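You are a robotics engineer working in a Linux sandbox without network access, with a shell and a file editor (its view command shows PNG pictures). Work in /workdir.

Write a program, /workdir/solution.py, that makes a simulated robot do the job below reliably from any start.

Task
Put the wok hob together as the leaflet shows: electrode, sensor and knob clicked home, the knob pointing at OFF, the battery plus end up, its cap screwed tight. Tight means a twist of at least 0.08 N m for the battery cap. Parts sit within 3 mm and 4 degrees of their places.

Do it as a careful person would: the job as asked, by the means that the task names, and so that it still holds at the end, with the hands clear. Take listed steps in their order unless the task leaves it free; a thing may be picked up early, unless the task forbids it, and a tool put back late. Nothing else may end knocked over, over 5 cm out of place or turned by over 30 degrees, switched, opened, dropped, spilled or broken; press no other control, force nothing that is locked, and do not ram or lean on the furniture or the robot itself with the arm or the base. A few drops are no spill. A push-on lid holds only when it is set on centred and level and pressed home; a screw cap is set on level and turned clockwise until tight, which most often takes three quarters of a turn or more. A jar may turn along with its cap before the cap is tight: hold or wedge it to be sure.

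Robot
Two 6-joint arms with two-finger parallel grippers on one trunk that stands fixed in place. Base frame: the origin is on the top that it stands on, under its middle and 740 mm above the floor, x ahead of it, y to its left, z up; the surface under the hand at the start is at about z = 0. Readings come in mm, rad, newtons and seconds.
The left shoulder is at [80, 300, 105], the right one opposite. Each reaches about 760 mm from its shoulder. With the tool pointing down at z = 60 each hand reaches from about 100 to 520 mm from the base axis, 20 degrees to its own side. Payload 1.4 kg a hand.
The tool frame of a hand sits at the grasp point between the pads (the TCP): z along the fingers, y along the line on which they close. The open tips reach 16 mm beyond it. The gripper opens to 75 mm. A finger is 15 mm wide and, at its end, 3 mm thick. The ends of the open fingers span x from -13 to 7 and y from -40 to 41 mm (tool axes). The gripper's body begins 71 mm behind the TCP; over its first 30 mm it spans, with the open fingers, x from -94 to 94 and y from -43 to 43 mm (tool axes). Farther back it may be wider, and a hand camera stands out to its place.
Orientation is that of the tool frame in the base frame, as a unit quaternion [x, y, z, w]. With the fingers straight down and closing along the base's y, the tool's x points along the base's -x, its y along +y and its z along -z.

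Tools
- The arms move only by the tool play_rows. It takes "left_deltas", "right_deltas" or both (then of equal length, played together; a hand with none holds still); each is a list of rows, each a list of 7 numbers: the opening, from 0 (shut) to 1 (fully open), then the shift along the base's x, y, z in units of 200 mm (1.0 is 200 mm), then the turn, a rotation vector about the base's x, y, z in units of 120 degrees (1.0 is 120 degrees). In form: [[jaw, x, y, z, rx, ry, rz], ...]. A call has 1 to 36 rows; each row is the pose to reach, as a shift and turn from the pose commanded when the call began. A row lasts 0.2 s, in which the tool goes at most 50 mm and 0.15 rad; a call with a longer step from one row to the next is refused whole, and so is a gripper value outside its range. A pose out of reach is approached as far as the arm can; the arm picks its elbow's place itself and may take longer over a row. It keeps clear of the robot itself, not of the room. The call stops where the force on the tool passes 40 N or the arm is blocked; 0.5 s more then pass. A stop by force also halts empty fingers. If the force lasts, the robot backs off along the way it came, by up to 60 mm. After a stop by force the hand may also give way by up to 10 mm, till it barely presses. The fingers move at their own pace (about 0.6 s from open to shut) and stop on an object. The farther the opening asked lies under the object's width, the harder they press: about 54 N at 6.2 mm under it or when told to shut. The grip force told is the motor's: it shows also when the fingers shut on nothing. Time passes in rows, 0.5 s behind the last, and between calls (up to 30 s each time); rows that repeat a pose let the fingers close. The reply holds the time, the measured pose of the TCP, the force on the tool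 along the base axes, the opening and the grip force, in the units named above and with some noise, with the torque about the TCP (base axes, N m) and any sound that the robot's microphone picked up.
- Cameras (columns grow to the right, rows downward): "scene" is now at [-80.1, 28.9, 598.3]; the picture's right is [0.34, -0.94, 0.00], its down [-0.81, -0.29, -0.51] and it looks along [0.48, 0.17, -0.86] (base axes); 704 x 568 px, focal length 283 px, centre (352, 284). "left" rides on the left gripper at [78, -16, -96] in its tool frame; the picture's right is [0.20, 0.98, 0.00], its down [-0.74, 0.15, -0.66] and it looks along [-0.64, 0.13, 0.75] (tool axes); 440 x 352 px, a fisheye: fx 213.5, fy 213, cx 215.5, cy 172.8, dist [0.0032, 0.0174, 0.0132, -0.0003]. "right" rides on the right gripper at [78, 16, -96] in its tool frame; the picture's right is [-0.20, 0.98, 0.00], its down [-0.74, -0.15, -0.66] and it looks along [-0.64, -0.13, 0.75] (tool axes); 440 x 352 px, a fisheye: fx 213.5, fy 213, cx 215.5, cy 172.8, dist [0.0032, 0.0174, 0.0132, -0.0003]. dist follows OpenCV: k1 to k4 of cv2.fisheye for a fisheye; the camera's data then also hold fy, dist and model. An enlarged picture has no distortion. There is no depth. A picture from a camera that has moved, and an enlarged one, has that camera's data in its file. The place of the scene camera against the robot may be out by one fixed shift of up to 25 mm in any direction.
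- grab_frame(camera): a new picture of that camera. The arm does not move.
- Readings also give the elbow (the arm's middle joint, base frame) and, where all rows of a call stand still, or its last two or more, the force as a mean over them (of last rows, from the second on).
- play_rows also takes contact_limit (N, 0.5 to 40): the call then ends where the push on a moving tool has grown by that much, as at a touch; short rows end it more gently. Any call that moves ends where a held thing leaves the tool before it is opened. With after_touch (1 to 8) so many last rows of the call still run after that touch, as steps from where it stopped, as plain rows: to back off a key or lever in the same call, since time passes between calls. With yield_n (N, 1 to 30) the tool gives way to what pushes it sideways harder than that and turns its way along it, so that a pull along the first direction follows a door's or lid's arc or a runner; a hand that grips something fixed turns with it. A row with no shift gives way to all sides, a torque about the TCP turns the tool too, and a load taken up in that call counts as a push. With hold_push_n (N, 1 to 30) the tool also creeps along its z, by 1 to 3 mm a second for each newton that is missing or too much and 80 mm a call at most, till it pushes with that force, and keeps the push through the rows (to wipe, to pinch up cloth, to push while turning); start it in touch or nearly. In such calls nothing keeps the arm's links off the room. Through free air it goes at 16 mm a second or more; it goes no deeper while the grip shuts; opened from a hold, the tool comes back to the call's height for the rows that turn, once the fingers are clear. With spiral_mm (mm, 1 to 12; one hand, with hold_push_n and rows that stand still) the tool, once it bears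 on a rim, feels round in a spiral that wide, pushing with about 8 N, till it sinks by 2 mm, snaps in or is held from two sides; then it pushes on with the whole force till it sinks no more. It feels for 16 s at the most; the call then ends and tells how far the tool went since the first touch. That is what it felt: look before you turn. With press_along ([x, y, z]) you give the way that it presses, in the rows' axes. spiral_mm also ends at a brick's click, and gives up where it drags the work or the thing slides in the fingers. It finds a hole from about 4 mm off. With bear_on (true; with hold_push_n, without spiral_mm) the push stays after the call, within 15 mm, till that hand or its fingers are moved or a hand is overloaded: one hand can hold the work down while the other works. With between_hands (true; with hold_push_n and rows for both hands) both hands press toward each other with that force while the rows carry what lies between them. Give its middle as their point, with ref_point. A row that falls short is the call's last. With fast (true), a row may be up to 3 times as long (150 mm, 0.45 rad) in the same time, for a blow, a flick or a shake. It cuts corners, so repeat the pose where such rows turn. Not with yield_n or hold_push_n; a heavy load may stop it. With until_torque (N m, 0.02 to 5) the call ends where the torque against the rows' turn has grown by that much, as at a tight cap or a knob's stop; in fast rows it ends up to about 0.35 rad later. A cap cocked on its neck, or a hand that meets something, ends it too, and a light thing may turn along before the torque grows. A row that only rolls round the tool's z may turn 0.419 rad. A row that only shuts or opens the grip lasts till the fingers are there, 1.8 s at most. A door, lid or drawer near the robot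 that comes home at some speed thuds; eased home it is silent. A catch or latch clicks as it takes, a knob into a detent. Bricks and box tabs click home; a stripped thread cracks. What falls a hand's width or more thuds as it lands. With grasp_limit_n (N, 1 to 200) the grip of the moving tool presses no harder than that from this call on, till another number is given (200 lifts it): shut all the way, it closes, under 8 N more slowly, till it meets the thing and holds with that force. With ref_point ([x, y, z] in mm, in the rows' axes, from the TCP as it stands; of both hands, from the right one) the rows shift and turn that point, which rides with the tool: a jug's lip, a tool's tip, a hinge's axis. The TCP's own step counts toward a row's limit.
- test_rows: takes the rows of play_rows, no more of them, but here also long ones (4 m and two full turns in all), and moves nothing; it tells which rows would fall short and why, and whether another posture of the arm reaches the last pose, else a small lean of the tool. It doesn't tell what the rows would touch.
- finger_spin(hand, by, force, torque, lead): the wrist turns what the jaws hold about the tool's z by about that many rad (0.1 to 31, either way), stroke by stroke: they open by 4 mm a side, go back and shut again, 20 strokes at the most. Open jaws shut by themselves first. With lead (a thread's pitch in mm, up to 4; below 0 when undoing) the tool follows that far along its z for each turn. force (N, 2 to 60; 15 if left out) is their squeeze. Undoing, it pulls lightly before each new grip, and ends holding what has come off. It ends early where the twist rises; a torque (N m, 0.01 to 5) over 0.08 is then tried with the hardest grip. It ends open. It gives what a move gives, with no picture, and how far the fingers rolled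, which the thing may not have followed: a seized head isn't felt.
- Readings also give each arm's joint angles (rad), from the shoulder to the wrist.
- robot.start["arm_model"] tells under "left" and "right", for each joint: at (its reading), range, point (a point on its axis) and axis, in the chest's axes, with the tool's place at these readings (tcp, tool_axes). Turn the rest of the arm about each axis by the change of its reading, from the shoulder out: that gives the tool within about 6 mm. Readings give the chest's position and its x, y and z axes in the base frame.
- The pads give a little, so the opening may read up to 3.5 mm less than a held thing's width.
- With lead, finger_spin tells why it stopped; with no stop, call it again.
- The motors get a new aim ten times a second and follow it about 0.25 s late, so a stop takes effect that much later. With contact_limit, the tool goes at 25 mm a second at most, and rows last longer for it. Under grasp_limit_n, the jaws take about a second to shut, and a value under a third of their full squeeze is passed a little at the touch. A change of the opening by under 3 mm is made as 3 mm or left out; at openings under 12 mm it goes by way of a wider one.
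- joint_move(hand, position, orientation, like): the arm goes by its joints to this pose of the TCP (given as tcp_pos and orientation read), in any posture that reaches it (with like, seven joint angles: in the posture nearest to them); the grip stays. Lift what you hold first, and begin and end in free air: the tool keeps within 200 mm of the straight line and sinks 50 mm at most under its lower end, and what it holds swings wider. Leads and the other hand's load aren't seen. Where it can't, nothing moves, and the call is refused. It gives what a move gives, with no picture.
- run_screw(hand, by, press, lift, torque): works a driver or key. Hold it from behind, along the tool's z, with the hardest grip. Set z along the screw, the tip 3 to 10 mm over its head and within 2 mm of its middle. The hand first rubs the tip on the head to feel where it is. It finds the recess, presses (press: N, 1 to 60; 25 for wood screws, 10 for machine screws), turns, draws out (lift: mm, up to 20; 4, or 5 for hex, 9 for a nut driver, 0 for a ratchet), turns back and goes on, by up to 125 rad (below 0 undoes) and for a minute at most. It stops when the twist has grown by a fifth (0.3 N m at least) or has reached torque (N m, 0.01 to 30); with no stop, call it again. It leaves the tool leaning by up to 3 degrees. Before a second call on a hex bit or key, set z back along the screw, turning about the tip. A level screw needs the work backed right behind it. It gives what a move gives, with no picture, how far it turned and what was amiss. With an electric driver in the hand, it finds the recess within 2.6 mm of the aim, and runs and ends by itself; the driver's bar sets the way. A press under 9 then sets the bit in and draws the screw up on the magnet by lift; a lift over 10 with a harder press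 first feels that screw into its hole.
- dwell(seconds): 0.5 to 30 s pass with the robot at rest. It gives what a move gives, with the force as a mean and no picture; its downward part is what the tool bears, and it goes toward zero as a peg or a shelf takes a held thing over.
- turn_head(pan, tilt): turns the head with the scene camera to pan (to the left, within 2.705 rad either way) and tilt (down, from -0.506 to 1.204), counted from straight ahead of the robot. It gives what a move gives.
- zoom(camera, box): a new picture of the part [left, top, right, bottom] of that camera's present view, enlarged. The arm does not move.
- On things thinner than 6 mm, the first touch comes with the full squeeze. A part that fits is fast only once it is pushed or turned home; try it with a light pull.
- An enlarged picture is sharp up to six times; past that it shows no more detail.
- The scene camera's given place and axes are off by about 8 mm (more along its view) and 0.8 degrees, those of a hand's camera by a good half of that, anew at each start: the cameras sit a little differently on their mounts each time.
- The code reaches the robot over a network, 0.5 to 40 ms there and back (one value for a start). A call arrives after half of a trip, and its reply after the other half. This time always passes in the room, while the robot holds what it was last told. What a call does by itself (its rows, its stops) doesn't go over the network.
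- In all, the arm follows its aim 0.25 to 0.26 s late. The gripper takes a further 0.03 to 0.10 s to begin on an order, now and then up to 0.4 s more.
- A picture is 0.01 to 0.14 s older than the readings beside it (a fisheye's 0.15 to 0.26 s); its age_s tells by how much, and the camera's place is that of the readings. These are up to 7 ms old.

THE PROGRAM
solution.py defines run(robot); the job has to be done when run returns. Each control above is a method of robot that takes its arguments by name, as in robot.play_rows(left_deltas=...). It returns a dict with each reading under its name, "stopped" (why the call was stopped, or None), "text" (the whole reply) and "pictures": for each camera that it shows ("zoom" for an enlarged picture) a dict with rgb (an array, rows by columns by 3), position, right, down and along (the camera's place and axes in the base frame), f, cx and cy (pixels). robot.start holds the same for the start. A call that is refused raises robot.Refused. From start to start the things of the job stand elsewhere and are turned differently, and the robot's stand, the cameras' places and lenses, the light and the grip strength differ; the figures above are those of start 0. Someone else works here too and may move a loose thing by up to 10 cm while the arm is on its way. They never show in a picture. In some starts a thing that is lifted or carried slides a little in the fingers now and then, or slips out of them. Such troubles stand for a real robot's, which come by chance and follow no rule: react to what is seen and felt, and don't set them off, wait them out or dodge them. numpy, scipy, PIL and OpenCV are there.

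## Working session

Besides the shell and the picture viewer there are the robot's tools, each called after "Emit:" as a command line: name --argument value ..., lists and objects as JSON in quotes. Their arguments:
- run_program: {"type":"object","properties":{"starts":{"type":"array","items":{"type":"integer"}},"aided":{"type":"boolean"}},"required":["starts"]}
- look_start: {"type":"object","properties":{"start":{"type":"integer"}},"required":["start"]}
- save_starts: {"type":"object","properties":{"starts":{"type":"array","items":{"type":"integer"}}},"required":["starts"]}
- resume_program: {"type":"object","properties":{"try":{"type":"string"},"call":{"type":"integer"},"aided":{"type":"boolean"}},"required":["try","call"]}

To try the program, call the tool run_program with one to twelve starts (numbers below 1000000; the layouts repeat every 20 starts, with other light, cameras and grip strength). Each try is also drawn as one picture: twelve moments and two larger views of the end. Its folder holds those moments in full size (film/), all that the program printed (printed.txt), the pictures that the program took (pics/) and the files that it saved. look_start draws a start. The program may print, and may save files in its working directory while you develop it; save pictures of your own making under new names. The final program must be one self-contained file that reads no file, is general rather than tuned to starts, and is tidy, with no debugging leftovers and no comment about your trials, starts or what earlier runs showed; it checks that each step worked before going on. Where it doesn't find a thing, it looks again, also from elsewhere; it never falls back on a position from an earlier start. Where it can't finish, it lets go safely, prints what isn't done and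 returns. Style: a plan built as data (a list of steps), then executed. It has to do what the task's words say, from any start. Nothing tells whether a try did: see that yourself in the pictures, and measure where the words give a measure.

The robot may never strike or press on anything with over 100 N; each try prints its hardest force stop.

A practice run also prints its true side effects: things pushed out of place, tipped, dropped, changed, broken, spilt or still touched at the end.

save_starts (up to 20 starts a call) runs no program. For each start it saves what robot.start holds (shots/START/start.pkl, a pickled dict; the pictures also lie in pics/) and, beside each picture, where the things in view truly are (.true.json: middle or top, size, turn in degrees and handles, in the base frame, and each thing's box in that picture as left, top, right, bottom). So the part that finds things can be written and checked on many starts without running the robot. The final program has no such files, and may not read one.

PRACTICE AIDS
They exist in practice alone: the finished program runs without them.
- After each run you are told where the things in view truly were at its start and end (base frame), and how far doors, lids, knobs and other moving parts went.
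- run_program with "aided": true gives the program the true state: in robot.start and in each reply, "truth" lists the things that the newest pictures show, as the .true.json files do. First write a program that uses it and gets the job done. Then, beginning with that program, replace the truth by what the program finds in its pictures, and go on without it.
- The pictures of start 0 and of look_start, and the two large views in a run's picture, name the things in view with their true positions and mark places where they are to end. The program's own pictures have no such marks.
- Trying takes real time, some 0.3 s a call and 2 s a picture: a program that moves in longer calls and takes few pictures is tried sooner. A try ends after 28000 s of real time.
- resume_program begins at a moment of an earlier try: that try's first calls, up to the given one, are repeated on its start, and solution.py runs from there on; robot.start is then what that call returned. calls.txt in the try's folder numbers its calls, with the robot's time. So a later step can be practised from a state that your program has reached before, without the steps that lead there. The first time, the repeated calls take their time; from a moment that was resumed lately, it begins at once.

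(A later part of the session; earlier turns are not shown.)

```bash
cd /workdir; cat src/g_search.py
```

```text
# ---------------------------------------------------------------- searching for parts

# Ranges of lightness, redness and blueness, as logarithms against the colour of the board's wood.
PAINTS = {'black': ((-3, -0.1), (-0.23, -0.08), (0.24, 0.45)), 'white': ((-0.1, 1.2), (-0.24, -0.12), (0.21, 0.38)),
          'brass': ((-0.8, 0.9), (-0.13, 0.2), (-0.65, -0.24)), 'copper': ((-0.9, 0.5), (0.15, 0.5), (-0.62, -0.06)),
          'green': ((-1, 0.3), (-0.95, -0.35), (-0.3, 0.1)), 'red': ((-1.3, -0.2), (0.55, 1.1), (0.08, 0.34)),
          'steel': ((-0.45, 0.3), (-0.2, -0.09), (0.155, 0.27))}
SHINY = ('brass', 'copper', 'steel', 'white')
CLEAR_FIT, FAIR_FIT, POOR_FIT = 0.8, 0.6, 0.4
WORK_AREA = np.array([(-330.0, -480), (210, 520)])


def likeness(rgb, wood, paint):
    """How much colours look like a paint, from 0 to 1."""
    r, g, b = np.moveaxis(np.log((rgb + 8) / np.float32(wood + 8)), -1, 0)
    result = 1
    for value, (low, high), soft in zip((g, r - g, b - g - 0.1 * np.minimum(g, 0)), PAINTS[paint], (0.2, 0.06, 0.04)):
        result = result * np.clip(1 + np.minimum(value - low, high - value) / soft, 0, 1)
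    return result


class Survey:
    """A plan view of some of the work area, in which parts are looked for by their colours and shapes."""

    def __init__(self, cell, camera, around=None, radius=0, tile=200):
        low, high = WORK_AREA if around is None else np.clip([around[:2] - radius, around[:2] + radius], *WORK_AREA)
        high = np.maximum(high, low + 40)
        middles = grid(low, high, np.ceil((high - low) / tile).astype(int)).reshape(-1, 2)
        views = [cell.look(camera, (*middle, 12), 0.62 * tile) for middle in middles]
        views = [view for view in views if view] or [cell.look(camera, apply(cell.camera_pose(camera), 100 * Z), 100)]
        self.view = view = stitch(views, low, high)
        self.cell, self.robot, wood = cell, views[0].robot, np.median(cell.wood[camera], 0)
        self.eye, self.small = view.T[:3, 3], view.shrunk(2)
        self.grain = grain(self.small)
        self.paints = {paint: likeness(self.small, wood, paint) * self.small.any(2) for paint in PAINTS}
        self.glare = np.float32(self.small[..., :2].min(2) > 240)
        self.rays = view.rays(grid((0, 0), view.size, view.size // 4))
        x = view.on_level(grid((0, 0), view.size, view.size // 4), 12)[..., 0]
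        on_case = cast([(HOB[:1], cell.hob)], self.eye, self.rays.reshape(-1, 3))[1].reshape(x.shape) == 0
        self.unexplained = np.float32(on_case | (x < 160))
        self.explain(self.robot + cell.feet() + [(HOB[2:], cell.hob)] + cell.pieces())

    def explain(self, things):
        which = cast(things, self.eye, self.rays.reshape(-1, 3))[1].reshape(self.unexplained.shape)
        self.unexplained *= cv2.erode(np.float32(which < 0), np.ones((3, 3)))

    def spots(self, part):
        """Pixels at which there is a patch of the part's colour and size, the likeliest first."""
        paint, n = part.solids[0].paint, int(part.reach / 2) + 5
        rays = unit(np.insert(grid((-2 * n - 1,) * 2, (2 * n + 1,) * 2, (2 * n + 1,) * 2), 2, -2000, axis=2))
        own = [i for i, solid in enumerate(part.solids) if solid.paint == paint]
        poses = [T @ spin @ pose(p=-part.middle) for T in part.attitudes()[0] for spin in turns(1 if part.round else 7)]
        hits = [cast([(part.solids, T)], 2000 * Z, rays.reshape(-1, 3))[1] for T in poses]
        shadow = np.isin(hits, own).mean(0).reshape(rays.shape[:2])
        kernel = np.float32(shadow / shadow.sum() - (shadow == 0) / (shadow == 0).sum())
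        patches = cv2.resize(self.paints[paint], self.unexplained.shape[::-1], interpolation=cv2.INTER_AREA)
        score = cv2.filter2D(patches * self.unexplained, -1, kernel, borderType=cv2.BORDER_CONSTANT)
        best = peaks(score, int(4 + part.reach / 3))[:int(2 + 110 / part.reach)]
        return [4 * p + 2 for p in best if score[p[1], p[0]] > 0.15]

    def overlap(self, part, T, blockers, reach):
        """How well the part's colours cover those in the picture, for each shift up to reach, and how much of it shows."""
        corners = self.view.pixels(apply(T, part.hull))
        pixels = grid(corners.min(0) - 16, corners.max(0) + 16, [int(26 + part.reach / 4)] * 2).reshape(-1, 2)
        rays = self.view.rays(pixels)
        depth, which = cast([(part.solids, T)], self.eye, rays)
        shows = (depth < cast(blockers, self.eye, rays)[0]) & self.view.shows(pixels)
        paints = np.array([s.paint for s in part.solids])[which]
        around = (which < 0) & (sample(self.unexplained, pixels[None] / 4)[0] > 0.5)
        right, area = np.zeros((2, 2 * reach + 1, 2 * reach + 1))
        for paint in sorted({s.paint for s in part.solids}):
            own, main = shows & (paints == paint), paint == part.solids[0].paint
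            maybe = np.maximum(self.paints[paint], 0.7 * self.glare) if paint in SHINY else self.paints[paint]
            right += shifted_sums(maybe, pixels[own] / 2, np.full(own.sum(), 2 - main), reach)
            area += own.sum() * (2 - main)
            if main or paint == 'copper':
                area += shifted_sums(self.paints[paint], pixels[around] / 2, np.full(around.sum(), 0.7), reach)
        return right / np.maximum(area, 1), shows.sum() / max((which >= 0).sum(), 1)

    def trace(self, part, T, blockers):
        C = inv(self.view.T)
        return Trace(self.view, part.solids, C @ T, [(s, C @ P) for s, P in blockers])

    def slide(self, part, T, blockers, reach):
        """The best match, and the pose with it, as a part at T is shifted by up to reach mm."""
        score = self.overlap(part, T, blockers, reach)[0]
        score *= 0.3 + np.maximum(self.trace(part, T, blockers).agreement(self.grain, 2, reach), 0)
        centre = apply(T, part.middle)
        there = self.view.on_level(self.view.pixels(centre) + 2 * (peaks(score, 1)[0] - reach), centre[2])
        return score.max(), moved(T, there - centre)

    def grounded(self, part, T):
        """The pose along the line of sight at which the part rests on what is under it."""
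        centre = apply(T, part.middle)
        way = unit(self.eye - centre)
        shifts = np.outer(np.arange(-40, 60, 0.5), way)
        points = apply(T, np.vstack([part.points, part.hull])) + shifts[:, None]
        room = np.minimum(distance(self.cell.things([part]) + [(UNDER_BOARD, WORLD)], points, 3), points[..., 2]).min(1)
        free = (room[:-1] > -0.2) | ((room[:-1] > -2) & (room[1:] < room[:-1] + 0.03))
        return moved(T, shifts[free.argmax()]) if free.any() else T

    def refine(self, part, T, blockers, sunk=False):
        """How well the part fits the picture near T, from 0 to 1, and its pose there."""
        C = inv(self.view.T)
        lean = 1 if abs(T[2, 2]) > 0.999 else 3 if abs(T[2, 2]) < 0.01 else 12
        for reaches in ((8, 5), (4, 3)):
            about = pose(p=apply(T, part.middle))
            sight = Sight(self.view, part.solids, lambda x: C @ about @ nudge(x) @ inv(about) @ T,
                          lambda x: [(s, C @ P) for s, P in blockers])
            fit = fit_edges([sight], np.r_[[1 if sunk else 5] * 2, 0.3, lean * DEG, lean * DEG, 12 * DEG], reaches=reaches)
            T = self.view.T @ sight.place(fit.x)
            T = T if sunk else self.grounded(part, T)
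        colour, seen = self.overlap(part, T, blockers, 0)
        trace = self.trace(part, T, blockers)
        borne = trace.support() - 0.5
        edges = 0.5 + borne @ np.where(trace.outline, 1, 0.5) / max(trace.outline.sum(), 20)
        favour = 0.06 * sunk + 0.05 * (T[2, 2] < -0.99) - 0.003 * lean     # for poses that plainer ones can mimic
        return edges * min(1, colour.item() + 0.15) * np.clip(3 * seen - 0.8, 0, 1) + favour, T

    def identify(self, part, pixel, attitudes):
        """The best fit of a part, in one of the attitudes, around a pixel."""
        ray, blockers = self.view.rays(pixel), self.cell.things([part])
        ground = self.eye[2] + ray[2] * min(cast(blockers, self.eye, ray[None])[0][0], -self.eye[2] / ray[2])
        blockers = [([s], P) for solids, P in blockers + self.robot for s in solids
                    if norm(np.cross(apply(P, s.centre) - self.eye, ray)) < s.reach + part.reach + 15]
        tries = []
        for T in attitudes:
            height = ground - apply(T, part.hull - part.middle)[:, 2].min()
            T = moved(T, self.view.on_level(pixel, height)) @ pose(p=-part.middle)
            tries.append(self.slide(part, T, blockers, int(7 + part.reach / 5)))
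        nests = [pose(p=hole) for hole in HOLDER_HOLES if part.radius < 8] + [part.seat] * (part.seat is not None)
        fits = [self.refine(part, T, blockers, sunk=True) for T in nests
                if norm(self.view.pixels(apply(T, part.middle)) - pixel) < 30]
        for _, T in sorted((t for t in tries if t[0] > 0.22), key=first, reverse=True)[:3]:
            if not part.round:
                T = max((self.slide(part, T @ spin, blockers, 4) for spin in turns(20 * part.symmetry)[:20]), key=first)[1]
            if abs(T[2, 2]) < 0.9:
                T = max((self.slide(part, moved(T, turn=Z * yaw * DEG), blockers, 4) for yaw in (-8, 0, 8)), key=first)[1]
            fits.append(self.refine(part, T, blockers))
        return max(fits, key=first, default=(0.0, None))

    def find(self, parts, least):
        """Gives a pose to each of the parts that the view shows; the clearest cases are settled first."""
        best = {part: (0.0, None) for part in parts}

        def accept(part, enough):
            quality, T = best[part]
            if quality > 0 and np.mean(distance(self.cell.pieces(), apply(T, part.points), 5) < 2) > 0.5:
                best[part] = 0.0, None
            elif quality > enough:
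                part.T = part.tidy(T)
                self.explain([(part.solids, T)])
                note('found', part.name, group, quality, part.centre, np.arccos(T[2, 2]) / DEG, 'true', _true(part.name))  # dev

        for group in range(3):
            for part in sorted((p for p in parts if p.T is None), key=lambda p: -p.reach):
                for attitudes, pixel in itertools.product(part.attitudes()[group:group + 1], self.spots(part)):
                    if best[part][0] <= CLEAR_FIT:
                        best[part] = max(best[part], self.identify(part, pixel, attitudes), key=first)
                accept(part, CLEAR_FIT)
        for part in sorted((p for p in parts if p.T is None), key=lambda p: -best[p][0]):
            accept(part, least)

    def misses(self, part):
        """Whether the place where the part was is in plain view and the part isn't there."""
        colour, seen = self.overlap(part, part.T, self.cell.things([part]) + self.robot, 2)
        return seen > 0.9 and colour.max() < 0.45


def lookouts(cell, near):
    """Brings the hands' cameras over the work area, first where the head camera doesn't see, and surveys from there."""
    points = np.insert(grid((-300, -410), (150, 450), (18, 34)).reshape(-1, 2), 2, 14, axis=1)
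    eye, parked = cell.lenses['scene'].T[:3, 3], [thing for arm in cell.arms.values() for thing in arm.bulk()]
    points = points[distance(cell.things() + parked + cell.feet(), points + 20 * Z, 20) > 12]
    hidden = cast(cell.things() + parked, eye, unit(points - eye))[0] < norm(points - eye, axis=1)
    urge = hidden * np.where(points[:, 0] < -130, 1, 0.3) + 0.01
    urge *= 1 + 5 * sum(norm(points - p, axis=1) < 130 for p in near)
    close = norm(points[:, None] - points, axis=2) < 85
    while urge.any():
        group = close[np.argmax(close @ urge)]
        target, urge[group] = np.average(points[group], 0, urge[group]), 0
        for arm in sorted(cell.arms.values(), key=lambda a: norm(apply(a.base(), a.foot) - target)):
            cell.park(cell.other(arm))
            options = cell.viewpoints(arm, target, (240, 290), (55, 70, 85), 110)
            eyes = (arm.frames(options)[6] @ arm.mount())[:, :3, 3]
            costs = norm(options - arm.q, axis=1) / 10 - unit(eyes - target)[:, 2]
            q = next((q for q in options[np.argsort(costs)[:3]] if cell.route(arm, q, arm.opening)), None)
            if q is not None:
                cell.travel(arm, q)
                yield Survey(cell, arm.hand, target, 125, 125)
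                break


def search(cell, parts, patience=None):
    """Looks for parts: near where they were, then everywhere with the arms away, then from so many lookouts.

    With no end to its patience, it settles for a poor likeness at last."""
    near = [part.last_seen for part in parts if part.last_seen is not None]

    def surveys():
        for spot in near:
            yield Survey(cell, 'scene', spot, 190), CLEAR_FIT
        for arm in cell.arms.values():
            cell.park(arm)
        whole = Survey(cell, 'scene')
        yield whole, FAIR_FIT
        for close in itertools.islice(lookouts(cell, near), patience):
            yield close, FAIR_FIT
        if patience is None:
            yield whole, POOR_FIT

    for survey, least in surveys():
        survey.find(parts, least)
        if all(part.T is not None for part in parts):
            return


def locate_hob(cell, widely):
    """How well the head camera makes out the hob, and the hob's pose."""
    view = cell.look('scene', apply(cell.hob, HOB[0].corners), 110 if widely else 15)
    C, middle, guesses, found = inv(view.T), apply(cell.hob, 72 * Z), [cell.hob], []
    blockers = [(s, C @ P) for s, P in view.robot + cell.pieces()]
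    for yaw in range(-30, 31, 6) if widely else ():
        T = moved(cell.hob, turn=Z * yaw * DEG)
        shift, = Trace(view, HOB, C @ T).slides(120 * view.focal[0] / norm(middle - view.T[:3, 3]))
        guesses.append(moved(T, view.on_level(view.pixels(middle) + shift, 72) - middle))
    for T in guesses:
        sight = Sight(view, HOB, lambda x: C @ T @ nudge(x), lambda x: blockers)
        fit = fit_edges([sight], (10, 10, 0.001, 1e-6, 1e-6, 0.1), reaches=(10, 5, 3))
        found.append((fit.share * min(1, sum(fit.counts) / 80), T @ nudge(fit.x)))
    return max(found, key=first)


def follow_hob(cell):
    """Makes sure that the hob stands where it stood, or else gives it and its seated parts their new poses."""
    def shifted(T):
        return norm(apply(T, HOB[0].corners) - apply(cell.hob, HOB[0].corners), axis=1).max() > 1.5

    share, T = locate_hob(cell, False)
    note('HOB', share, gap(WORLD, T) * [1, 1, 1, 57, 57, 57])  # dev
    if share < 0.6 or shifted(T):
        for arm in cell.arms.values():
            cell.park(arm)
        share, T = locate_hob(cell, True)
        note('HOB WIDE', share, gap(WORLD, T) * [1, 1, 1, 57, 57, 57])  # dev
        if share > 0.6 and shifted(T):
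            before, cell.hob = cell.hob, T
            cell.hob = locate_hob(cell, False)[1]
            for part in (p for p in cell.parts.values() if p.seated):
                part.T = cell.hob @ inv(before) @ part.T


def review(cell):
    """Makes sure that the loose parts are still where they were seen, and finds those that aren't."""
    follow_hob(cell)
    survey, parts = Survey(cell, 'scene', tile=540), cell.parts.values()
    lost = [p for p in parts if p.T is None and p.last_seen is not None]
    gone = [p for p in parts if p.T is not None and not p.fast and survey.misses(p)
            and not (p.seated and (lost or confirmed(cell, p)))]
    seats = {part: part.T for part in gone if part.seated}
    for part in gone:
        note('GONE', part.name, part.centre, _true(part.name))  # dev
        part.lose()
    if gone:
        search(cell, lost + gone, 3)
    for part in (p for p in seats if p.T is None):
        part.T, part.seated = seats[part], True
```

```bash
cd /workdir; cat src/i_work.py src/j_main.py
```

```text
# ---------------------------------------------------------------- taking a part and putting it in

TIGHT = 0.25    # N m: well over what the cap needs, so that the joints' friction can't pass for it


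@dataclass
class Step:
    """One line of the leaflet: a part and its seat."""
    part: str
    place: tuple            # the seat's x and y on the hob
    height: float           # of the part's foot when it is home
    depth: float            # how far it slides from its first touch till it is home
    rise: float             # how far over its seat it is brought in
    into: str = None        # the loose part, if any, into which it fits closely
    fixing: str = None      # 'click' or 'screw', if it doesn't simply rest there
    drop: float = 0.0       # how much of its way it goes after the fingers have let go

    def place_on(self, hob):
        return hob @ pose(p=(*self.place, self.height))

    def seat(self, cell):
        """Where the part is to be put: at its place, but centred on the part that it fits into."""
        T = self.place_on(cell.hob)
        if self.into and cell.parts[self.into].seated:
            T[:2, 3] += np.clip(cell.parts[self.into].centre[:2] - T[:2, 3], -1.2, 1.2)
        return T

    def stop(self, cell):
        """The seat as the arguments of a Stop."""
        return (moved(self.seat(cell), Z * self.drop), self.rise, 0.5 * (self.fixing == 'click'),
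                10 if self.fixing == 'screw' else 95)

    def offset(self, cell, T):
        """How far the part at T is from its place: sideways, upward, in tilt and in turn (mm and degrees)."""
        part, seat = cell.parts[self.part], self.place_on(cell.hob)
        shift = apply(T, part.middle) - apply(seat, part.middle)
        turn = 0 if part.round else wrap(heading(T[:3, 0]) - heading(seat[:3, 0]), 2 * np.pi / part.symmetry)
        return np.array([norm(shift[:2]), shift[2], norm(swing(T[:3, 2], seat[:3, 2])) / DEG, turn / DEG])

    def is_in(self, cell):
        """Whether the part sticks in its seat, if not yet home."""
        return bool((np.abs(self.offset(cell, cell.parts[self.part].T)) < (2.5, 6, 6, 3)).all())

    def is_done(self, cell):
        """Whether the part is home. One that can be taken again is worth another try if it is only just near enough."""
        part = cell.parts[self.part]
        aside = min(1.6 + 0.25 * part.attempts, 2.8) + self.drop
        limits = {'click': (2.6, 2.2, 5, 3), 'screw': (3, 3, 6, 3),
                  None: (aside, 2 + self.drop / 4, 3 + self.drop, 3)}[self.fixing]
        return (part.T is not None and (part.fast or not self.fixing)
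                and bool((np.abs(self.offset(cell, part.T)) < limits).all()))


class Handling:
    """One carry of a part, from taking hold of it to letting go."""

    def __init__(self, cell, step, carry):
        self.cell, self.step, self.part, self.carry, self.arm = cell, step, cell.parts[step.part], carry, carry.arm
        self.opening = carry.grip.width + carry.grip.spare
        self.origin = None      # the tool's pose where the part was taken, as long as the hand alone bears the part

    @property
    def felt(self):
        """The held part's pose by the arm's readings."""
        return self.arm.tool @ self.part.in_hand

    def run(self):
        """Does the carry. However it goes, the hand ends open, above the part."""
        self.approach()
        self.cell.link.heard.clear()
        try:
            self.take()
            self.deliver()
        except MISHAPS:
            self.cell.setbacks += [self.arm.tool, raised(self.arm.tool, -LIFT)]
            self.put_back()
            raise
        finally:
            self.release()

    def deliver(self):
        step, target = self.step, self.carry.target
        if not (step.fixing and step.is_in(self.cell)):
            self.lift()
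            target = self.bring()
            if not self.carry.final:
                return self.lower(target)
            self.insert(target)
        if step.fixing:
            getattr(self, step.fixing)(target)

    # ------------------------------------------------------------ taking hold

    def approach(self):
        """Comes down over the part and measures where it is."""
        cell, arm, part, hold = self.cell, self.arm, self.part, self.carry.hold
        part.T = self.carry.source
        cell.park(cell.other(arm))
        cell.setbacks.append(part.T @ hold)
        cell.travel(arm, arm.joints(raised(part.T @ hold, LIFT)), self.opening)
        lean = 1 if abs(part.T[2, 2]) > 0.999 else 4
        for _ in range(2 if self.carry.grip.spare < 8 else 1):
            cell.tag = 'pre'  # dev
            T = observe(cell, arm, part, [part.T], (1.5, 1.5, 0.2 + 0.3 * lean, lean, lean, 3))
            if T is None or norm(apply(T, part.middle) - part.centre) > 6:
                note('true', _true(part.name), part.centre)  # dev
                part.lose()
                raise Trouble(f'the {part.name} is not where it was')
            if T[:3, 2] @ part.T[:3, 2] < 0:
                part.T = part.tidy(T)
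                raise Trouble(f'the {part.name} lies the other way up')
            part.T = T
            note('true', _true(part.name), part.centre)  # dev
            arm.settle(raised(T @ hold, 14), within=(0.7, 2))
        cell.setbacks.pop()

    def take(self):
        arm, part = self.arm, self.part
        if norm(arm.settle(part.T @ self.carry.hold, within=(0.6, 0.8))) > 2.5:
            raise Trouble(f'the fingers do not get down around the {part.name}')
        arm.grip(0)
        part.in_hand, arm.load = squared(part, inv(arm.tool) @ part.T), part
        note('grip', arm.opening, arm.read('grasp_force'), arm.read('force'))  # dev
        self.check_grip()

    def check_grip(self):
        grip = self.carry.grip
        if grip is not self.part.shoulder and not -min(4.5, grip.width / 2) < self.arm.opening - grip.width < 2.5:
            raise Trouble(f'the {self.part.name} is not between the pads')

    def lift(self):
        self.origin, self.part.fast = self.arm.tool, False
        self.arm.steer(raised(self.origin, LIFT + 4), rest=2)
        self.watch()

    def watch(self, *also):
        """Measures how the part lies in the hand."""
        self.check_grip()
        self.cell.tag = 'held'  # dev
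        tool = self.arm.tool @ pose(p=PAD)
        guesses = [tool @ pose(rot(Y * swivel * DEG)) @ inv(tool) @ self.felt for swivel in (0, -10, 10, -22, 22)]
        T = observe(self.cell, self.arm, self.part, guesses, (2, 2, 2, 4, 4, 4), also)
        if T is None:
            raise Trouble(f'the {self.part.name} is not seen in the hand')
        self.part.T = self.facing(T)
        self.part.in_hand = inv(self.arm.tool) @ self.part.T
        note('true', _true(self.part.name), self.part.centre, np.arccos(T[2, 2]) / DEG)  # dev

    # ------------------------------------------------------------ carrying

    def facing(self, target):
        """The target, for a round part turned as the part is now."""
        if not self.part.round:
            return target
        return pose(rot(swing(self.felt[:3, 2], target[:3, 2])) @ self.felt[:3, :3], target[:3, 3])

    def adapt(self):
        """Plans the carry anew if the part has slid in the fingers; tells whether it did."""
        hold, hand = inv(self.part.in_hand), list(self.cell.arms).index(self.arm.hand)
        slide = gap(self.carry.hold @ pose(p=PAD), hold @ pose(p=PAD))
        amount = max(norm(slide[:3]), norm(slide[3:]) / DEG / 2)
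        if amount < 3.5:
            return False
        note('SLID', slide[:3], slide[3:] / DEG)  # dev
        carry = carry_with(self.cell, self.part, [(hand, (hold, self.carry.grip, 0))], self.step.stop(self.cell), True)
        if carry is None and amount > 7:
            raise Trouble(f'the {self.part.name} has slid too far in the fingers')
        self.carry = carry or self.carry
        return carry is not None

    def bring(self):
        """Carries the part over its target and lines it up there by eye; returns the target as it is lined up."""
        arm, part, looks = self.arm, self.part, 0
        for _ in range(8):
            looks = 0 if self.adapt() else looks
            final, target = self.carry.final, self.carry.target
            rise, hover = (self.step.rise, self.step.depth - self.step.drop + 3) if final else (LIFT, 5)
            if looks == 0:
                self.cell.travel(arm, arm.joints(moved(target, Z * rise) @ self.carry.hold))
                self.check_grip()
                arm.settle(moved(target, Z * max(hover + 6, rise - 14)) @ self.carry.hold, within=(2, 3))
            else:
                target = self.facing(target)
                if looks > 1 and norm(gap(self.felt, target)[:2]) < 0.55:
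                    return target
                arm.settle(moved(target, Z * hover), part.in_hand, (0.3, 1.5) if final else (2, 2))
                if looks > 3 or not final:
                    return target
            self.watch(apply(target, part.hull))
            looks += 1
        raise Trouble(f'the {part.name} keeps sliding in the fingers')

    def lower(self, target, mouth=np.inf):
        """Lets the part sink toward the target till something bears it; tells how far over the target that is."""
        goal = moved(target, Z * gap(target, self.felt)[2])
        while True:
            height = gap(target, self.felt)[2]
            goal = moved(goal, -Z * (1.5 if height > mouth - 3 else 3))
            self.arm.steer(goal @ inv(self.part.in_hand))
            miss = gap(self.felt, goal)
            note('  h', gap(target, goal)[2], gap(target, self.felt)[2], miss[:2], miss[3:] / DEG, self.arm.read('force'))  # dev
            if miss[2] < -5 or height < -6:
                return gap(target, self.felt)[2]
            self.arm.correct(np.clip(miss, -1.5, 1.5) * [0.5, 0.5, 0, 0.25, 0.25, 0.25], goal[:3, 3])

    # ------------------------------------------------------------ seating

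    def push(self, target, force):
        """Bears down on the part where it is; tells how far over the target it then is."""
        self.check_grip()
        here = moved(target, Z * (gap(target, self.felt)[2] - 1.5))
        self.arm.steer(here @ inv(self.part.in_hand), -force * Z, rest=2)
        note('  F', force, gap(target, self.felt) * [1, 1, 1, 57, 57, 57], self.arm.read('force'), self.arm.read('ft_torque'))  # dev
        return gap(target, self.felt)[2]

    def feel_around(self, target, mouth):
        """Bears lightly on the part and wiggles it along a spiral till it sinks; tells how far over the target it is."""
        for i in range(24):
            spot = moved(target, rot(Z * 3.3 * np.sqrt(i)) @ X * 0.45 * np.sqrt(i), Z * (-1) ** i * 4 * DEG)
            if self.arm.slack(self.arm.joints(spot @ inv(self.part.in_hand))) < 0:
                continue
            if self.push(spot, 4) < mouth - 3:
                break
            self.arm.correct(np.clip(gap(self.felt, spot), -1.5, 1.5) * [0.4, 0.4, 0, 0.2, 0.2, 0], spot[:3, 3])
        return self.push(target, 3)

    def insert(self, target):
        """Slides the part into its seat, lining it up anew whenever it stays on the rim."""
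        mouth = self.step.depth - self.step.drop
        for _ in range(4):
            height = self.lower(target, mouth)
            if height > mouth - 3:
                height = self.feel_around(target, mouth)
            if height < mouth - 3:
                break
            self.watch(apply(target, self.part.hull))
            height = gap(target, self.felt)[2]
            note('STALL', gap(target, self.felt)[:3])  # dev
            if height < mouth - 3:
                break
            self.arm.settle(moved(target, Z * (mouth + 3)), self.part.in_hand, (0.3, 1.5))
        else:
            raise Trouble(f'the {self.part.name} does not go into its seat')
        self.origin = None
        for force in (2, 4, 6, 8):
            if height > 1.0:
                height = self.push(target, force)

    def listen(self):
        """Whether the part is fast, going by the last sound: it snaps as it goes home and pops as it comes loose."""
        heard = self.cell.link.heard
        if heard and self.step.fixing == 'click':
            self.part.fast = heard[-1] != 'pop'
        heard.clear()
        return self.part.fast

    def click(self, target):
        """Presses harder and harder till the part snaps in or the pads slide. If it stays silent, a light pull decides."""
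        part, firm, heights = self.part, self.carry.grip is self.part.shoulder, []
        part.fast, part.presses = False, part.presses + 1
        for force in range(9, 37 if firm else 28, 3):
            if self.listen() or heights and heights[-1] < (-6 if firm else np.clip(heights[0], 0, 3) - 3):
                break
            heights.append(self.push(target, force))
        if not self.listen() and part.presses > 1:
            home = self.push(target, 2)
            part.fast = self.push(target, -4) < home + 2 < 5

    def free_turns(self, tool, target, stride):
        """The poses through which the tool can go on turning about the target's axis, a stride at a time."""
        tools = np.array([target @ pose(rot(Z * stride * i)) @ inv(target) @ tool for i in range(1, 17)])
        q = self.arm.joints(tools)
        free = self.arm.slack(q) > 0.05
        rooms = self.cell.room(self.arm, np.nan_to_num(q), self.arm.hand_points(60, False), opening=60)
        return list(tools[np.cumprod(free & (np.minimum(*rooms) > 3)) > 0])

    def turn(self, target, angle):
        """Turns the cap by up to an angle, stroke by stroke. Tells how far it went if it came tight, else None."""
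        arm, part, stride, turned = self.arm, self.part, np.copysign(20 * DEG, angle), 0.0
        level = moved(target, 2 * Z)
        for _ in range(12):
            for tool in self.free_turns(self.facing(level) @ inv(part.in_hand), target, stride):
                twists, turned = [], turned + stride
                while len(twists) < 2 and all(twist > TIGHT for twist in twists):
                    tool[2, 3] = arm.tool[2, 3]
                    arm.steer(moved(tool, turn=Z * stride / 8 * len(twists)), -2.5 * Z, rest=1, stride=25)
                    twists.append(arm.read('ft_torque')[2])
                note('  turn', turned / DEG, twists, gap(target, self.felt)[:3], arm.read('force'))  # dev
                if min(twists) > TIGHT:
                    return turned
                if abs(turned) >= abs(angle):
                    return None
            arm.steer(arm.tool)
            arm.grip(60)
            upright = pose(rot(swing(arm.tool[:3, 2], -Z)) @ arm.tool[:3, :3], apply(level, 14 * Z)) @ pose(p=-PAD)
            back = [upright] + self.free_turns(upright, target, -stride)
            for tool in back:
                arm.steer(tool, stride=25)
            arm.settle(back[-1], within=(0.8, 1.5))
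            arm.grip(0)
            part.in_hand = inv(back[-1]) @ level
            self.check_grip()
        return None

    def screw(self, target):
        """Screws the cap tight; if it jams before it is down, backs it off and begins again."""
        for _ in range(3):
            turned = self.turn(target, -4 * 2 * np.pi)
            if turned is None:
                break
            self.arm.steer(self.arm.tool, rest=1)
            self.part.in_hand = inv(self.arm.tool) @ self.facing(moved(target, Z))
            self.watch()
            note('SCREWED', turned / DEG, self.step.offset(self.cell, self.part.T))  # dev
            self.part.fast = abs(turned) > 3 * np.pi or self.step.offset(self.cell, self.part.T)[1] < 1.8
            if self.part.fast:
                return
            self.turn(target, 60 * DEG - turned)
        raise Trouble(f'the {self.part.name} does not come tight')

    # ------------------------------------------------------------ letting go

    def put_back(self):
        """Sets a part that the hand still bears down where it came from, or else right below the hand."""
        arm = self.arm
        if self.origin is None:
            return
        arm.grip(0)
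        if arm.opening < 1.5:
            return
        with suppress(Trouble):
            arm.settle(raised(arm.tool, 20), within=(4, 4))
        with suppress(Trouble):
            self.cell.travel(arm, arm.joints(raised(self.origin, LIFT)))
            arm.settle(raised(self.origin, 20), within=(2, 1.5))
        with suppress(Trouble):
            self.lower(moved(self.felt, -Z * apply(self.felt, self.part.hull)[:, 2].min()))

    def release(self):
        """Takes the push off the part, opens the fingers, leaves upward and looks where the part has come to rest."""
        cell, arm, part = self.cell, self.arm, self.part
        with suppress(Trouble):
            if arm.load is not None:
                part.T = self.felt
                arm.steer(arm.tool, -Z * (1 + part.weight))
        tool, arm.load = arm.tool, None
        for move in (lambda: arm.steer(tool), lambda: arm.grip(max(self.opening, arm.opening + 4)),
                     lambda: arm.steer(raised(tool, LIFT / 2)), lambda: arm.settle(raised(tool, LIFT + 4), within=(6, 6))):
            with suppress(Trouble):
                move()
        self.listen()
        cell.tag = 'put'  # dev
        near = norm(apply(self.carry.target, part.middle) - part.centre) < 30
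        T = observe(cell, arm, part, [self.carry.target] * int(near) + [part.T], (1.5, 1.5, 1.5, 1.2, 1.2, 3),
                    least=0.4 if near and self.origin is None else LEAST_SHARE)
        if T is None:
            part.lose()
        else:
            part.T = part.tidy(T)
        note('PUT', part.name, T is not None and self.step.offset(cell, T), _true(part.name))  # dev


# ---------------------------------------------------------------- the plan

PLAN = [Step('electrode', WHITE_SOCKET, height=79, depth=9, rise=29, fixing='click'),
        Step('sensor', BRASS_SOCKET, height=79, depth=9, rise=29, fixing='click'),
        Step('burner head', BURNER, height=79.7, depth=12.3, rise=34),
        Step('flame ring', BURNER, height=98, depth=5, rise=42),
        Step('ring cover', BURNER, height=105.5, depth=7, rise=35),
        Step('crown', BURNER, height=110, depth=10, rise=30, into='burner head'),
        Step('crown cover', BURNER, height=125, depth=7, rise=27, into='crown'),
        Step('collar', SPINDLE, height=72, depth=22, rise=42),
        Step('battery', WELL, height=42, depth=41, rise=60, drop=2),
        Step('knob', SPINDLE, height=82, depth=12.5, rise=33, fixing='click'),
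        Step('battery cap', WELL, height=73, depth=10.4, rise=42, fixing='screw'),
        Step('wok stand', BURNER, height=72, depth=6, rise=88)]
ATTEMPTS = 12


def attempt(cell, step):
    """Brings a step's part to its seat, or to a place from which it can be taken there."""
    part = cell.parts[step.part]
    part.seat, part.attempts = step.seat(cell), part.attempts + 1
    if part.T is None:
        search(cell, [part])
    if part.T is None:
        part.attempts += ATTEMPTS // 3
        raise Trouble(f'the {part.name} is not to be found')
    if not step.is_done(cell):
        press = part.shoulder and step.is_in(cell) and plan_press(cell, part, step.stop(cell))
        Handling(cell, step, press or plan_carry(cell, part, step.stop(cell))).run()
    part.seated = step.is_done(cell)


def assemble(cell):
    cell.raise_arms()
    cell.find_hob()
    for arm in cell.arms.values():
        cell.calibrate(arm)
        cell.park(arm)
    search(cell, list(cell.parts.values()), 4)
    work(cell)  # dev
def work(cell):  # dev
    while True:
        _LOG.setdefault('states', {})[len(_LOG['calls'])] = _state(cell); note('STATE')  # dev
        with suppress(*MISHAPS):
            review(cell)
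        step = next((step for step in PLAN if not cell.parts[step.part].seated), None)
        if step is None or cell.parts[step.part].attempts >= ATTEMPTS:
            return
        try:
            attempt(cell, step)
        except MISHAPS as trouble:
            note('TROUBLE', trouble)  # dev
            print(f'{step.part}: {trouble}')


def run(robot):
    cell = Cell(robot)
    try:
        assemble(cell)
    except MISHAPS as trouble:
        print(trouble)
    finally:  # dev
        _save()  # dev
    for arm in cell.arms.values():
        with suppress(*MISHAPS):
            cell.park(arm)
    left = [step.part for step in PLAN if not cell.parts[step.part].seated]
    print('Not done: ' + ', '.join(left) if left else 'The hob is assembled.')
```

```bash
cd /workdir; cat src/h_plan.py src/f_parts.py
```

```text
# ---------------------------------------------------------------- choosing arm, hold and stopovers

LIFT = 30.0         # how far over a thing the hand arrives and leaves
STOPOVER_COST = 6.0


@dataclass
class Carry:
    """One arm takes a part with one hold and brings it from the pose source to the pose target."""
    arm: Arm
    hold: np.ndarray
    grip: Grip
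    source: np.ndarray
    target: np.ndarray
    final: bool


def raised(tools, by):
    """Tool poses drawn back the way, nearest to upward, in which open fingers leave what lies between them."""
    tools = tools.copy()
    tools[..., :3, 3] += by * unit(Z - tools[..., 2:3, 1] * tools[..., :3, 1])
    return tools


def squared(part, in_hand):
    """The part's pose in the hand once the pads have centred it and turned it square to themselves."""
    hold = inv(in_hand)
    regular = part.spins[:, None] @ np.array([h for h, *_ in part.regular_holds])
    nearest = regular.reshape(-1, 4, 4)[norm((regular - hold)[..., :3, :] * [20, 40, 20, 1], axis=(-1, -2)).argmin()]
    across = nearest[:3, 1] if abs(nearest[2, 1]) > 0.5 else unit(hold[:3, 1] * [1, 1, 0])
    pad = apply(hold, PAD)
    pad += across * (across @ (apply(nearest, PAD) - pad))
    return inv(pose(rot(swing(hold[:3, 1], across)) @ hold[:3, :3], pad) @ pose(p=-PAD))


class Stop:
    """A pose of a part, with what it costs an arm to take it or leave it there with each of its holds."""

    def __init__(self, cell, part, T, rise=LIFT, effort=0.0, slant=95):
        self.cell, self.part, self.T, self.rise = cell, part, T, rise
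        self.arms, eye = list(cell.arms.values()), cell.camera_pose('scene')[:3, 3]
        self.tools = T @ part.spins @ part.holds[:, None]
        self.table = np.full((2,) + self.tools.shape[:2], np.inf)
        self.checked = np.zeros(self.table.shape, bool)
        for arm, table in zip(self.arms, self.table):
            bulges = [(-94, 45, -66), (-94, -45, -66), (-90, 0, -53), *apply(arm.told_mount, CAMERA_CASE.corners)]
            heights = place(self.tools, bulges + [(5, 0, 15.7), (-6.5, 0, 15.7)])[..., 2]
            fit = (heights[..., :-2].min(-1) > 4) & (heights[..., -2:].min(-1) > 0.5)
            fit &= self.tools[..., 2, 2] < -np.cos(slant * DEG)
            tools = self.tools[fit]
            q = arm.joints(tools)
            slack = np.minimum(arm.slack(q), arm.slack(arm.joints(raised(tools, rise))) + 0.04)
            frames = arm.frames(q)
            lever = norm((tools[:, :3, 3] - frames[3][:, :3, 3])[:, :2], axis=1)
            hidden = (norm(np.cross(arm.balls(frames) - eye, unit(T[:3, 3] - eye)), axis=2) < arm.radii + 8).any(1)
            cost = 0.1 / np.maximum(slack, 0.01) + 0.15 * q[:, 5] ** 2 + (0.2 + effort) * (lever / 100) ** 2 + 0.7 * hidden
            table[fit] = np.where(slack > 0.06, cost + 2 * cell.setbacks_near(tools) ** 2, np.inf)
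        self.reachable = np.isfinite(self.table)

    @property
    def costs(self):
        return self.table.min(2)

    def confirm(self, hand, hold, onward):
        """Tells whether the hold's best entry has been checked for collisions; if not, checks the most promising ones."""
        if self.checked[hand, hold, self.table[hand, hold].argmin()]:
            return True
        arm, table = self.arms[hand], self.table[hand]
        grip = self.part.hold_grips[hold]
        alike = np.array([g is grip for g in self.part.hold_grips])[:, None]
        promise = np.where(alike & ~self.checked[hand], table + onward[hand][:, None], np.inf)
        promise[hold, table[hold].argmin()] = 0
        entries = np.unravel_index(np.argsort(promise, None)[:min(40, np.isfinite(promise).sum())], table.shape)
        self.checked[hand][entries] = True
        ease = self.ease(arm, self.tools[entries], grip, 0)
        table[entries] += np.where(ease.min(0) > 0, 1.5 * (np.maximum(1 - ease, 0) ** 2).sum(0), np.inf)
        return False

    def ease(self, arm, tools, grip, hopeless):
        """The room, at these poses and on the way out, for fingertips, hand and arm: 0 is just enough, 1 is ample."""
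        cell, part, opening = self.cell, self.part, grip.width + grip.spare
        points = arm.hand_points(opening, True)
        tips = points[:, 2] > -15
        own, others = [(part.solids, self.T)], cell.things([part]) + cell.feet() + [(KEEP_CLEAR, WORLD)]
        ease = np.ones((3, len(tools)))
        for rise in (0, 6, 14, self.rise):
            left = np.flatnonzero(ease.min(0) > hopeless)
            if not len(left):
                break
            at = raised(tools[left], rise)
            ends = place(at, points[tips])
            rooms = [(np.min([distance(others, ends, 3) - 0.6, distance(own, ends, 3), 2 * ends[..., 2] - 1], (0, 2))) / 2]
            if rise in (0, self.rise):
                hand, body = cell.room(arm, arm.joints(at), points[~tips], own + others, 12, opening, PARKED)
                rooms += [(hand - 4) / 8, (body - 5) / 15]
            ease[:len(rooms), left] = np.minimum(ease[:len(rooms), left], np.nan_to_num(rooms, nan=-9))
        return ease

    def squeeze_in(self):
        """For a part in a tight spot: the roomiest of holds that are a little askew, with the fingers barely open."""
        random, found = np.random.default_rng(len(self.cell.setbacks)), []
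        limits = np.r_[3.5, 2.5, 1, np.array([8, 6, 12]) * DEG]
        for (hand, arm), grip in itertools.product(enumerate(self.arms), self.part.grips):
            tools = self.tools[self.reachable[hand] & np.array([g is grip for g in self.part.hold_grips])[:, None]]
            if not len(tools):
                continue
            grip = replace(grip, spare=6)
            tools, askew = random.choice(tools, 300), np.zeros((300, 6))
            for stride in (0.5, 0.5, 0.3, 0.2, 0.1):
                askew = np.clip(askew + stride * random.normal(size=askew.shape), -1, 1)
                tried = tools @ pose(p=PAD) @ np.array([nudge(v * limits) for v in askew]) @ pose(p=-PAD)
                merit = self.ease(arm, tried, grip, -2).min(0) - 0.1 * (askew ** 2).sum(1)
                merit -= 0.1 * np.minimum(self.cell.setbacks_near(tried), 3)
                merit[np.minimum(*(arm.slack(arm.joints(raised(tried, by))) for by in (0, self.rise))) < 0.03] = -9
                best = np.tile(np.argsort(-merit)[:15], 8)
                top, tool, tools, askew = merit[best[0]], tried[best[0]], tools[best], askew[best]
            note('squeeze', arm.hand, grip.width, top, askew[0])  # dev
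            if top > -0.6:
                found.append((hand, (inv(self.T) @ tool, grip, 4 + grip.cost - 6 * top)))
        return found


def free_spots(cell, part):
    """Places to put a part down for a while, with room all round: on the table, the board and the hob's case."""
    spots = [(x, y, 0) for x in (-200, -235) for y in range(-400, 401, 25)]
    spots += [(x, y, 12) for x in range(-125, 51, 25) for y in range(-350, 351, 25)] + [apply(cell.hob, (-105, 0, 72))]
    spots = np.array(spots, float)
    ring = np.array([T[:3, 0] for T in turns(12)]) * (part.reach + 8)
    things = cell.things([part]) + [(KEEP_CLEAR, WORLD)] + cell.feet()
    under = spots[:, None] + ring - Z
    borne = (np.minimum(distance(cell.fixtures(), under, 5), under[..., 2]) < 0).all(1)
    room = np.zeros(len(spots))
    free = borne
    for extra in range(-int(part.reach), 50, 6):
        around = spots[:, None] + np.array([T[:3, 0] for T in turns(36)]) * (part.reach + extra)
        free = free & (np.minimum(distance(things, around + 7 * Z, 6), distance(things, around + 18 * Z, 6)) > 4).all(1)
        room[free] = extra
    kept = []
    for i in np.argsort(np.abs(spots[:, 1] - cell.middle_line) / 100 - room):
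        if room[i] > 8 and all(norm(spots[i] - other) > 110 for other in kept):
            kept.append(spots[i])
    return kept


def cheapest_carry(part, stops):
    """The first carry of the cheapest way from stops[0] to stops[1], by way of any of the others, and its cost."""
    tolls = [np.inf, np.inf] + [STOPOVER_COST + sum(norm(stop.T[:3, 3] - end.T[:3, 3]) for end in stops[:2]) / 300
                                for stop in stops[2:]]
    while True:
        costs = np.array([stop.costs for stop in stops])
        # onward[k]: the cost of finishing from each hold with at most k stopovers; hence[k]: the same from each stop.
        onward, hence = [costs[1] + part.hold_costs], []
        for _ in range(3 if len(stops) > 2 else 0):
            hence.append((costs + onward[-1]).min((1, 2)) + tolls)
            onward.append(np.minimum(onward[0], (costs + hence[-1][:, None, None]).min(0) + part.hold_costs))
        total = (costs[0] + onward[-1]).min()
        if not np.isfinite(total):
            return None, total
        here, legs, sure = 0, [], True
        for k in reversed(range(len(onward))):
            hand, hold = np.unravel_index((costs[here] + onward[k]).argmin(), onward[k].shape)
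            there = 1 if onward[0][hand, hold] <= onward[k][hand, hold] else (costs[:, hand, hold] + hence[k - 1]).argmin()
            sure &= stops[here].confirm(hand, hold, onward[k])
            sure &= stops[there].confirm(hand, hold, costs[here] + part.hold_costs)
            legs.append((hand, hold, there))
            here = there
            if there == 1:
                break
        if sure:
            hand, hold, there = legs[0]
            source, target = (s.T @ part.spins[s.table[hand, hold].argmin()] for s in (stops[0], stops[there]))
            note(part.name, 'cost', total, [('LR'[a], round(np.arctan2(-part.holds[h][2, 0], -part.holds[h][2, 2]) / DEG), part.hold_grips[h].width, round(float(part.hold_costs[h]), 1), stops[t].T[:3, 3].round().tolist() if t > 1 else '') for a, h, t in legs])  # dev
            return Carry(stops[0].arms[hand], part.holds[hold], part.hold_grips[hold], source, target, there == 1), total


def stopovers(cell, part):
    stops = []
    for spot, tilt in itertools.product(free_spots(cell, part), part.rests):
        may_roll_off = tilt == 90 and spot[2] > 50
        if (tilt == part.rests[0] or part.T[2, 2] < np.cos((tilt - 40) * DEG)) and not may_roll_off:
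            yaws = range(0, 360, 45) if tilt == 90 else range(0, 360 // part.symmetry, 30)
            stops += [Stop(cell, part, part.resting(spot, tilt * DEG, yaw * DEG)) for yaw in yaws]
    return stops


def carry_with(cell, part, holds, seat, to_seat):
    """The best carry with one of some special holds, each given with its hand; it ends at the seat only if to_seat."""
    part.set_holds([hold for _, hold in holds])
    stops, regular = [Stop(cell, part, part.T), Stop(cell, part, *seat)], len(part.regular_holds)
    stops[0].table[:], stops[0].checked[:] = np.inf, True
    for number, (hand, _) in enumerate(holds, regular):
        stops[0].table[hand, number, 0] = 0
    if not to_seat:
        stops[1].table[:, regular:] = np.inf
    return cheapest_carry(part, stops)[0] or cheapest_carry(part, stops + stopovers(cell, part))[0]


def plan_press(cell, part, seat):
    """The carry that presses a part home by its shoulder, or None."""
    part.set_holds(part.shoulder.holds())
    stops = [Stop(cell, part, part.T), Stop(cell, part, *seat)]
    stops[0].table[:, :len(part.regular_holds)] = np.inf
    return cheapest_carry(part, stops)[0]


def plan_carry(cell, part, seat):
    """The next carry that brings a part toward its seat, which is given by the arguments of a Stop."""
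    part.set_holds()
    stops = [Stop(cell, part, part.T), Stop(cell, part, *seat)]
    carry, cost = cheapest_carry(part, stops)
    if cost > STOPOVER_COST + 6:
        carry, cost = cheapest_carry(part, stops + stopovers(cell, part))
    carry = carry or carry_with(cell, part, stops[0].squeeze_in(), seat, False)
    if carry is None:
        part.lose()
        raise Trouble(f'no hold brings the {part.name} to its seat')
    return carry


# ---------------------------------------------------------------- the parts and the ways to hold them

ANY_PITCH = np.arange(-180, 180, 7.5)
STEEP_PITCH = np.arange(-7.5, 40, 7.5)


@dataclass
class Grip:
    """Where the pads may take a part: on a band of its height, width apart, with their middle at one of the spots."""
    width: float
    band: tuple
    spots: list = ()
    pitches: object = field(default_factory=lambda: ANY_PITCH)
    frames: tuple = (WORLD,)
    spare: float = 12.0
    cost: float = 0.0

    def holds(self):
        """The tool's poses in the part's frame, each with a cost.

        That grows as the line of contact gets shorter, and as the hand's camera comes to see the part end-on."""
        for spot, pitch, back in itertools.product(self.spots, self.pitches, (0, 1.2, 2.4, 3.6)):
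            T = pose(rot(Y * (180 - pitch) * DEG), spot) @ pose(p=-PAD - Z * back)
            line = apply(inv(T), [(spot[0], spot[1], z) for z in np.arange(*self.band, 0.25)])
            sides = FINGER[0].planes[(np.abs(FINGER[0].planes[:, 1]) < 0.1) & (FINGER[0].planes[:, 2] > -0.9)]
            contact = 0.25 * np.clip(-(line @ sides[:, :3].T + sides[:, 3]).max(1) / 3, 0, 1).sum()
            if contact > 2.5:
                for frame in self.frames:
                    yield frame @ T, self, self.cost + 8 / contact + max(0, 3 - abs(wrap(pitch + 37, 180)) / 10)


class Shoulder(Grip):
    """A grip on a part's thin top, the fingertips just over the band's foot: there they can press without sliding."""

    def holds(self):
        for pitch, frame in itertools.product(np.arange(-30, 76, 7.5), self.frames):
            T = frame @ pose(rot(Y * (180 - pitch) * DEG)) @ pose(p=-PAD)
            yield moved(T, Z * (self.band[0] + 1.5 - apply(T, FINGER[0].corners)[:, 2].min())), self, 0.0


def turns(count, first=0.0):
    return [pose(rot(Z * (first + 2 * np.pi * i / count))) for i in range(count)]


def by_ends(length):
    """The grip of a lying pin by its two ends, good for pulling it out of a tight spot."""
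    return Grip(length, (-3, 3), [(0, 0, 0)], np.arange(-30, 31, 15), (pose(rot(X * 90 * DEG), Z * length / 2),
                                                                     pose(rot(X * -90 * DEG), Z * length / 2)), cost=1.5)


@dataclass(eq=False)
class Part:
    name: str
    solids: list
    grips: list
    rests: tuple = (0, 90, 180)     # the tilts, in degrees, at which it may be put down
    symmetry: int = 24              # in how many turns about its axis it looks alike; 24 stands for round
    weight: float = 0.3
    shoulder: Shoulder = None
    reversible: bool = False        # alike either way up
    pivot: float = None             # the height about which it can be turned over and still show much the same outline
    T: object = None
    last_seen: object = None
    in_hand: object = None
    seat: object = None
    seated: bool = False
    fast: bool = False              # clicked home or screwed tight
    presses: int = 0
    attempts: int = 0

    def __post_init__(self):
        corners = np.vstack([s.skin(4) for s in self.solids])
        self.height, self.radius = corners[:, 2].max(), norm(corners[:, :2], axis=1).max()
        self.middle, self.reach = Z * self.height / 2, np.hypot(self.radius, self.height / 2)
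        self.points = skin(self.solids, max(4, self.reach / 6))
        self.hull = corners[ConvexHull(corners).vertices]
        self.spins = np.array(turns(self.symmetry))
        self.regular_holds = [hold for grip in self.grips for hold in grip.holds()]
        self.set_holds()

    def set_holds(self, more=()):
        poses, self.hold_grips, costs = zip(*self.regular_holds, *more)
        self.holds, self.hold_costs = np.array(poses), np.array(costs)

    @property
    def round(self):
        return self.symmetry == 24

    @property
    def centre(self):
        return apply(self.T, self.middle)

    def lose(self):
        self.last_seen, self.T, self.seated = self.centre, None, False

    def resting(self, spot, tilt, yaw):
        """Its pose when it rests with its middle over the spot."""
        T = pose(rot(Z * yaw) @ rot(Y * tilt), spot) @ pose(p=-self.middle)
        return moved(T, Z * (spot[2] - apply(T, self.hull)[:, 2].min()))

    def attitudes(self):
        """The ways in which it may be found lying, in groups from likely to unlikely."""
        def tilted(*tilts):
            return [T @ pose(rot(Y * tilt * DEG)) for tilt in tilts for T in turns(1 if tilt % 180 == 0 else 16)]

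        if self.height > 3 * self.radius:
            return tilted(0, 90, 180), tilted(68, 112, 45, 135)
        return tilted(0, 180), tilted(12, 28, 90), tilted(50, 150)

    def tidy(self, T):
        """The same pose, with a round part's meaningless turn set so that its y axis lies level."""
        if not self.round:
            return T
        if self.reversible and T[2, 2] < 0:
            T = T @ pose(rot(X * np.pi), 2 * self.middle)
        return pose(rot(Z * heading(T[:3, 2])) @ rot(Y * np.arccos(np.clip(T[2, 2], -1, 1))), T[:3, 3])


def make_parts():
    def wall(radius, height):
        return [(0, radius, height), (0, -radius, height)]

    return [Part('electrode', ELECTRODE, [Grip(12.4, (9, 25), [(0, 0, 17.5), (0, 0, 19)]), by_ends(35)], (90,),
                 shoulder=Shoulder(2.4, (29, 35))),
            Part('sensor', SENSOR, [Grip(13, (9, 22), [(0, 0, 16.5), (0, 0, 18)]), by_ends(37)], (90,),
                 shoulder=Shoulder(6, (22, 31))),
            Part('burner head', BURNER_HEAD, [Grip(32, (24, 39.5), [(0, 0, 33)], np.arange(-45, 61, 7.5))], (0,),
                 weight=1.7),
            Part('flame ring', FLAME_RING, [Grip(13.8, (0, 13.5), wall(41.2, 11.5), STEEP_PITCH, spare=14)], (0,),
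                 weight=1.8, reversible=True),
            Part('ring cover', RING_COVER, [Grip(20.8, (6.6, 13.8), wall(39.6, 11), STEEP_PITCH, spare=14)], (0,),
                 weight=1.5, pivot=10.5),
            Part('crown', CROWN, [Grip(38, (10, 21.4), [(0, 0, 15.5)])], pivot=16),
            Part('crown cover', CROWN_COVER, [Grip(42, (7, 14), [(0, 0, 10.5)])], pivot=10.5),
            Part('collar', COLLAR, [Grip(47.4, (0.5, 8.3), [(0, 0, 7), (0, 0, 2)])], (0,), reversible=True),
            Part('battery', BATTERY, [Grip(14, (0, 49), [(0, 0, 45), (0, 0, 48)]), by_ends(50.5)], (0, 90)),
            Part('knob', KNOB, [Grip(38, (0, 12), [(0, 0, 8)], frames=turns(24))], symmetry=1, pivot=6,
                 shoulder=Shoulder(11, (15, 26), frames=turns(2))),
            Part('battery cap', CAP, [Grip(30, (0, 23.5), [(0, 0, 14)])], pivot=12.5),
            Part('wok stand', WOK_STAND, [Grip(6.3, (62, 73.5), [(50, 0, 64), (-50, 0, 64)], np.arange(-15, 61, 7.5),
                                               turns(1, 45 * DEG), 14)], (0,), 4, weight=4.0)]
```

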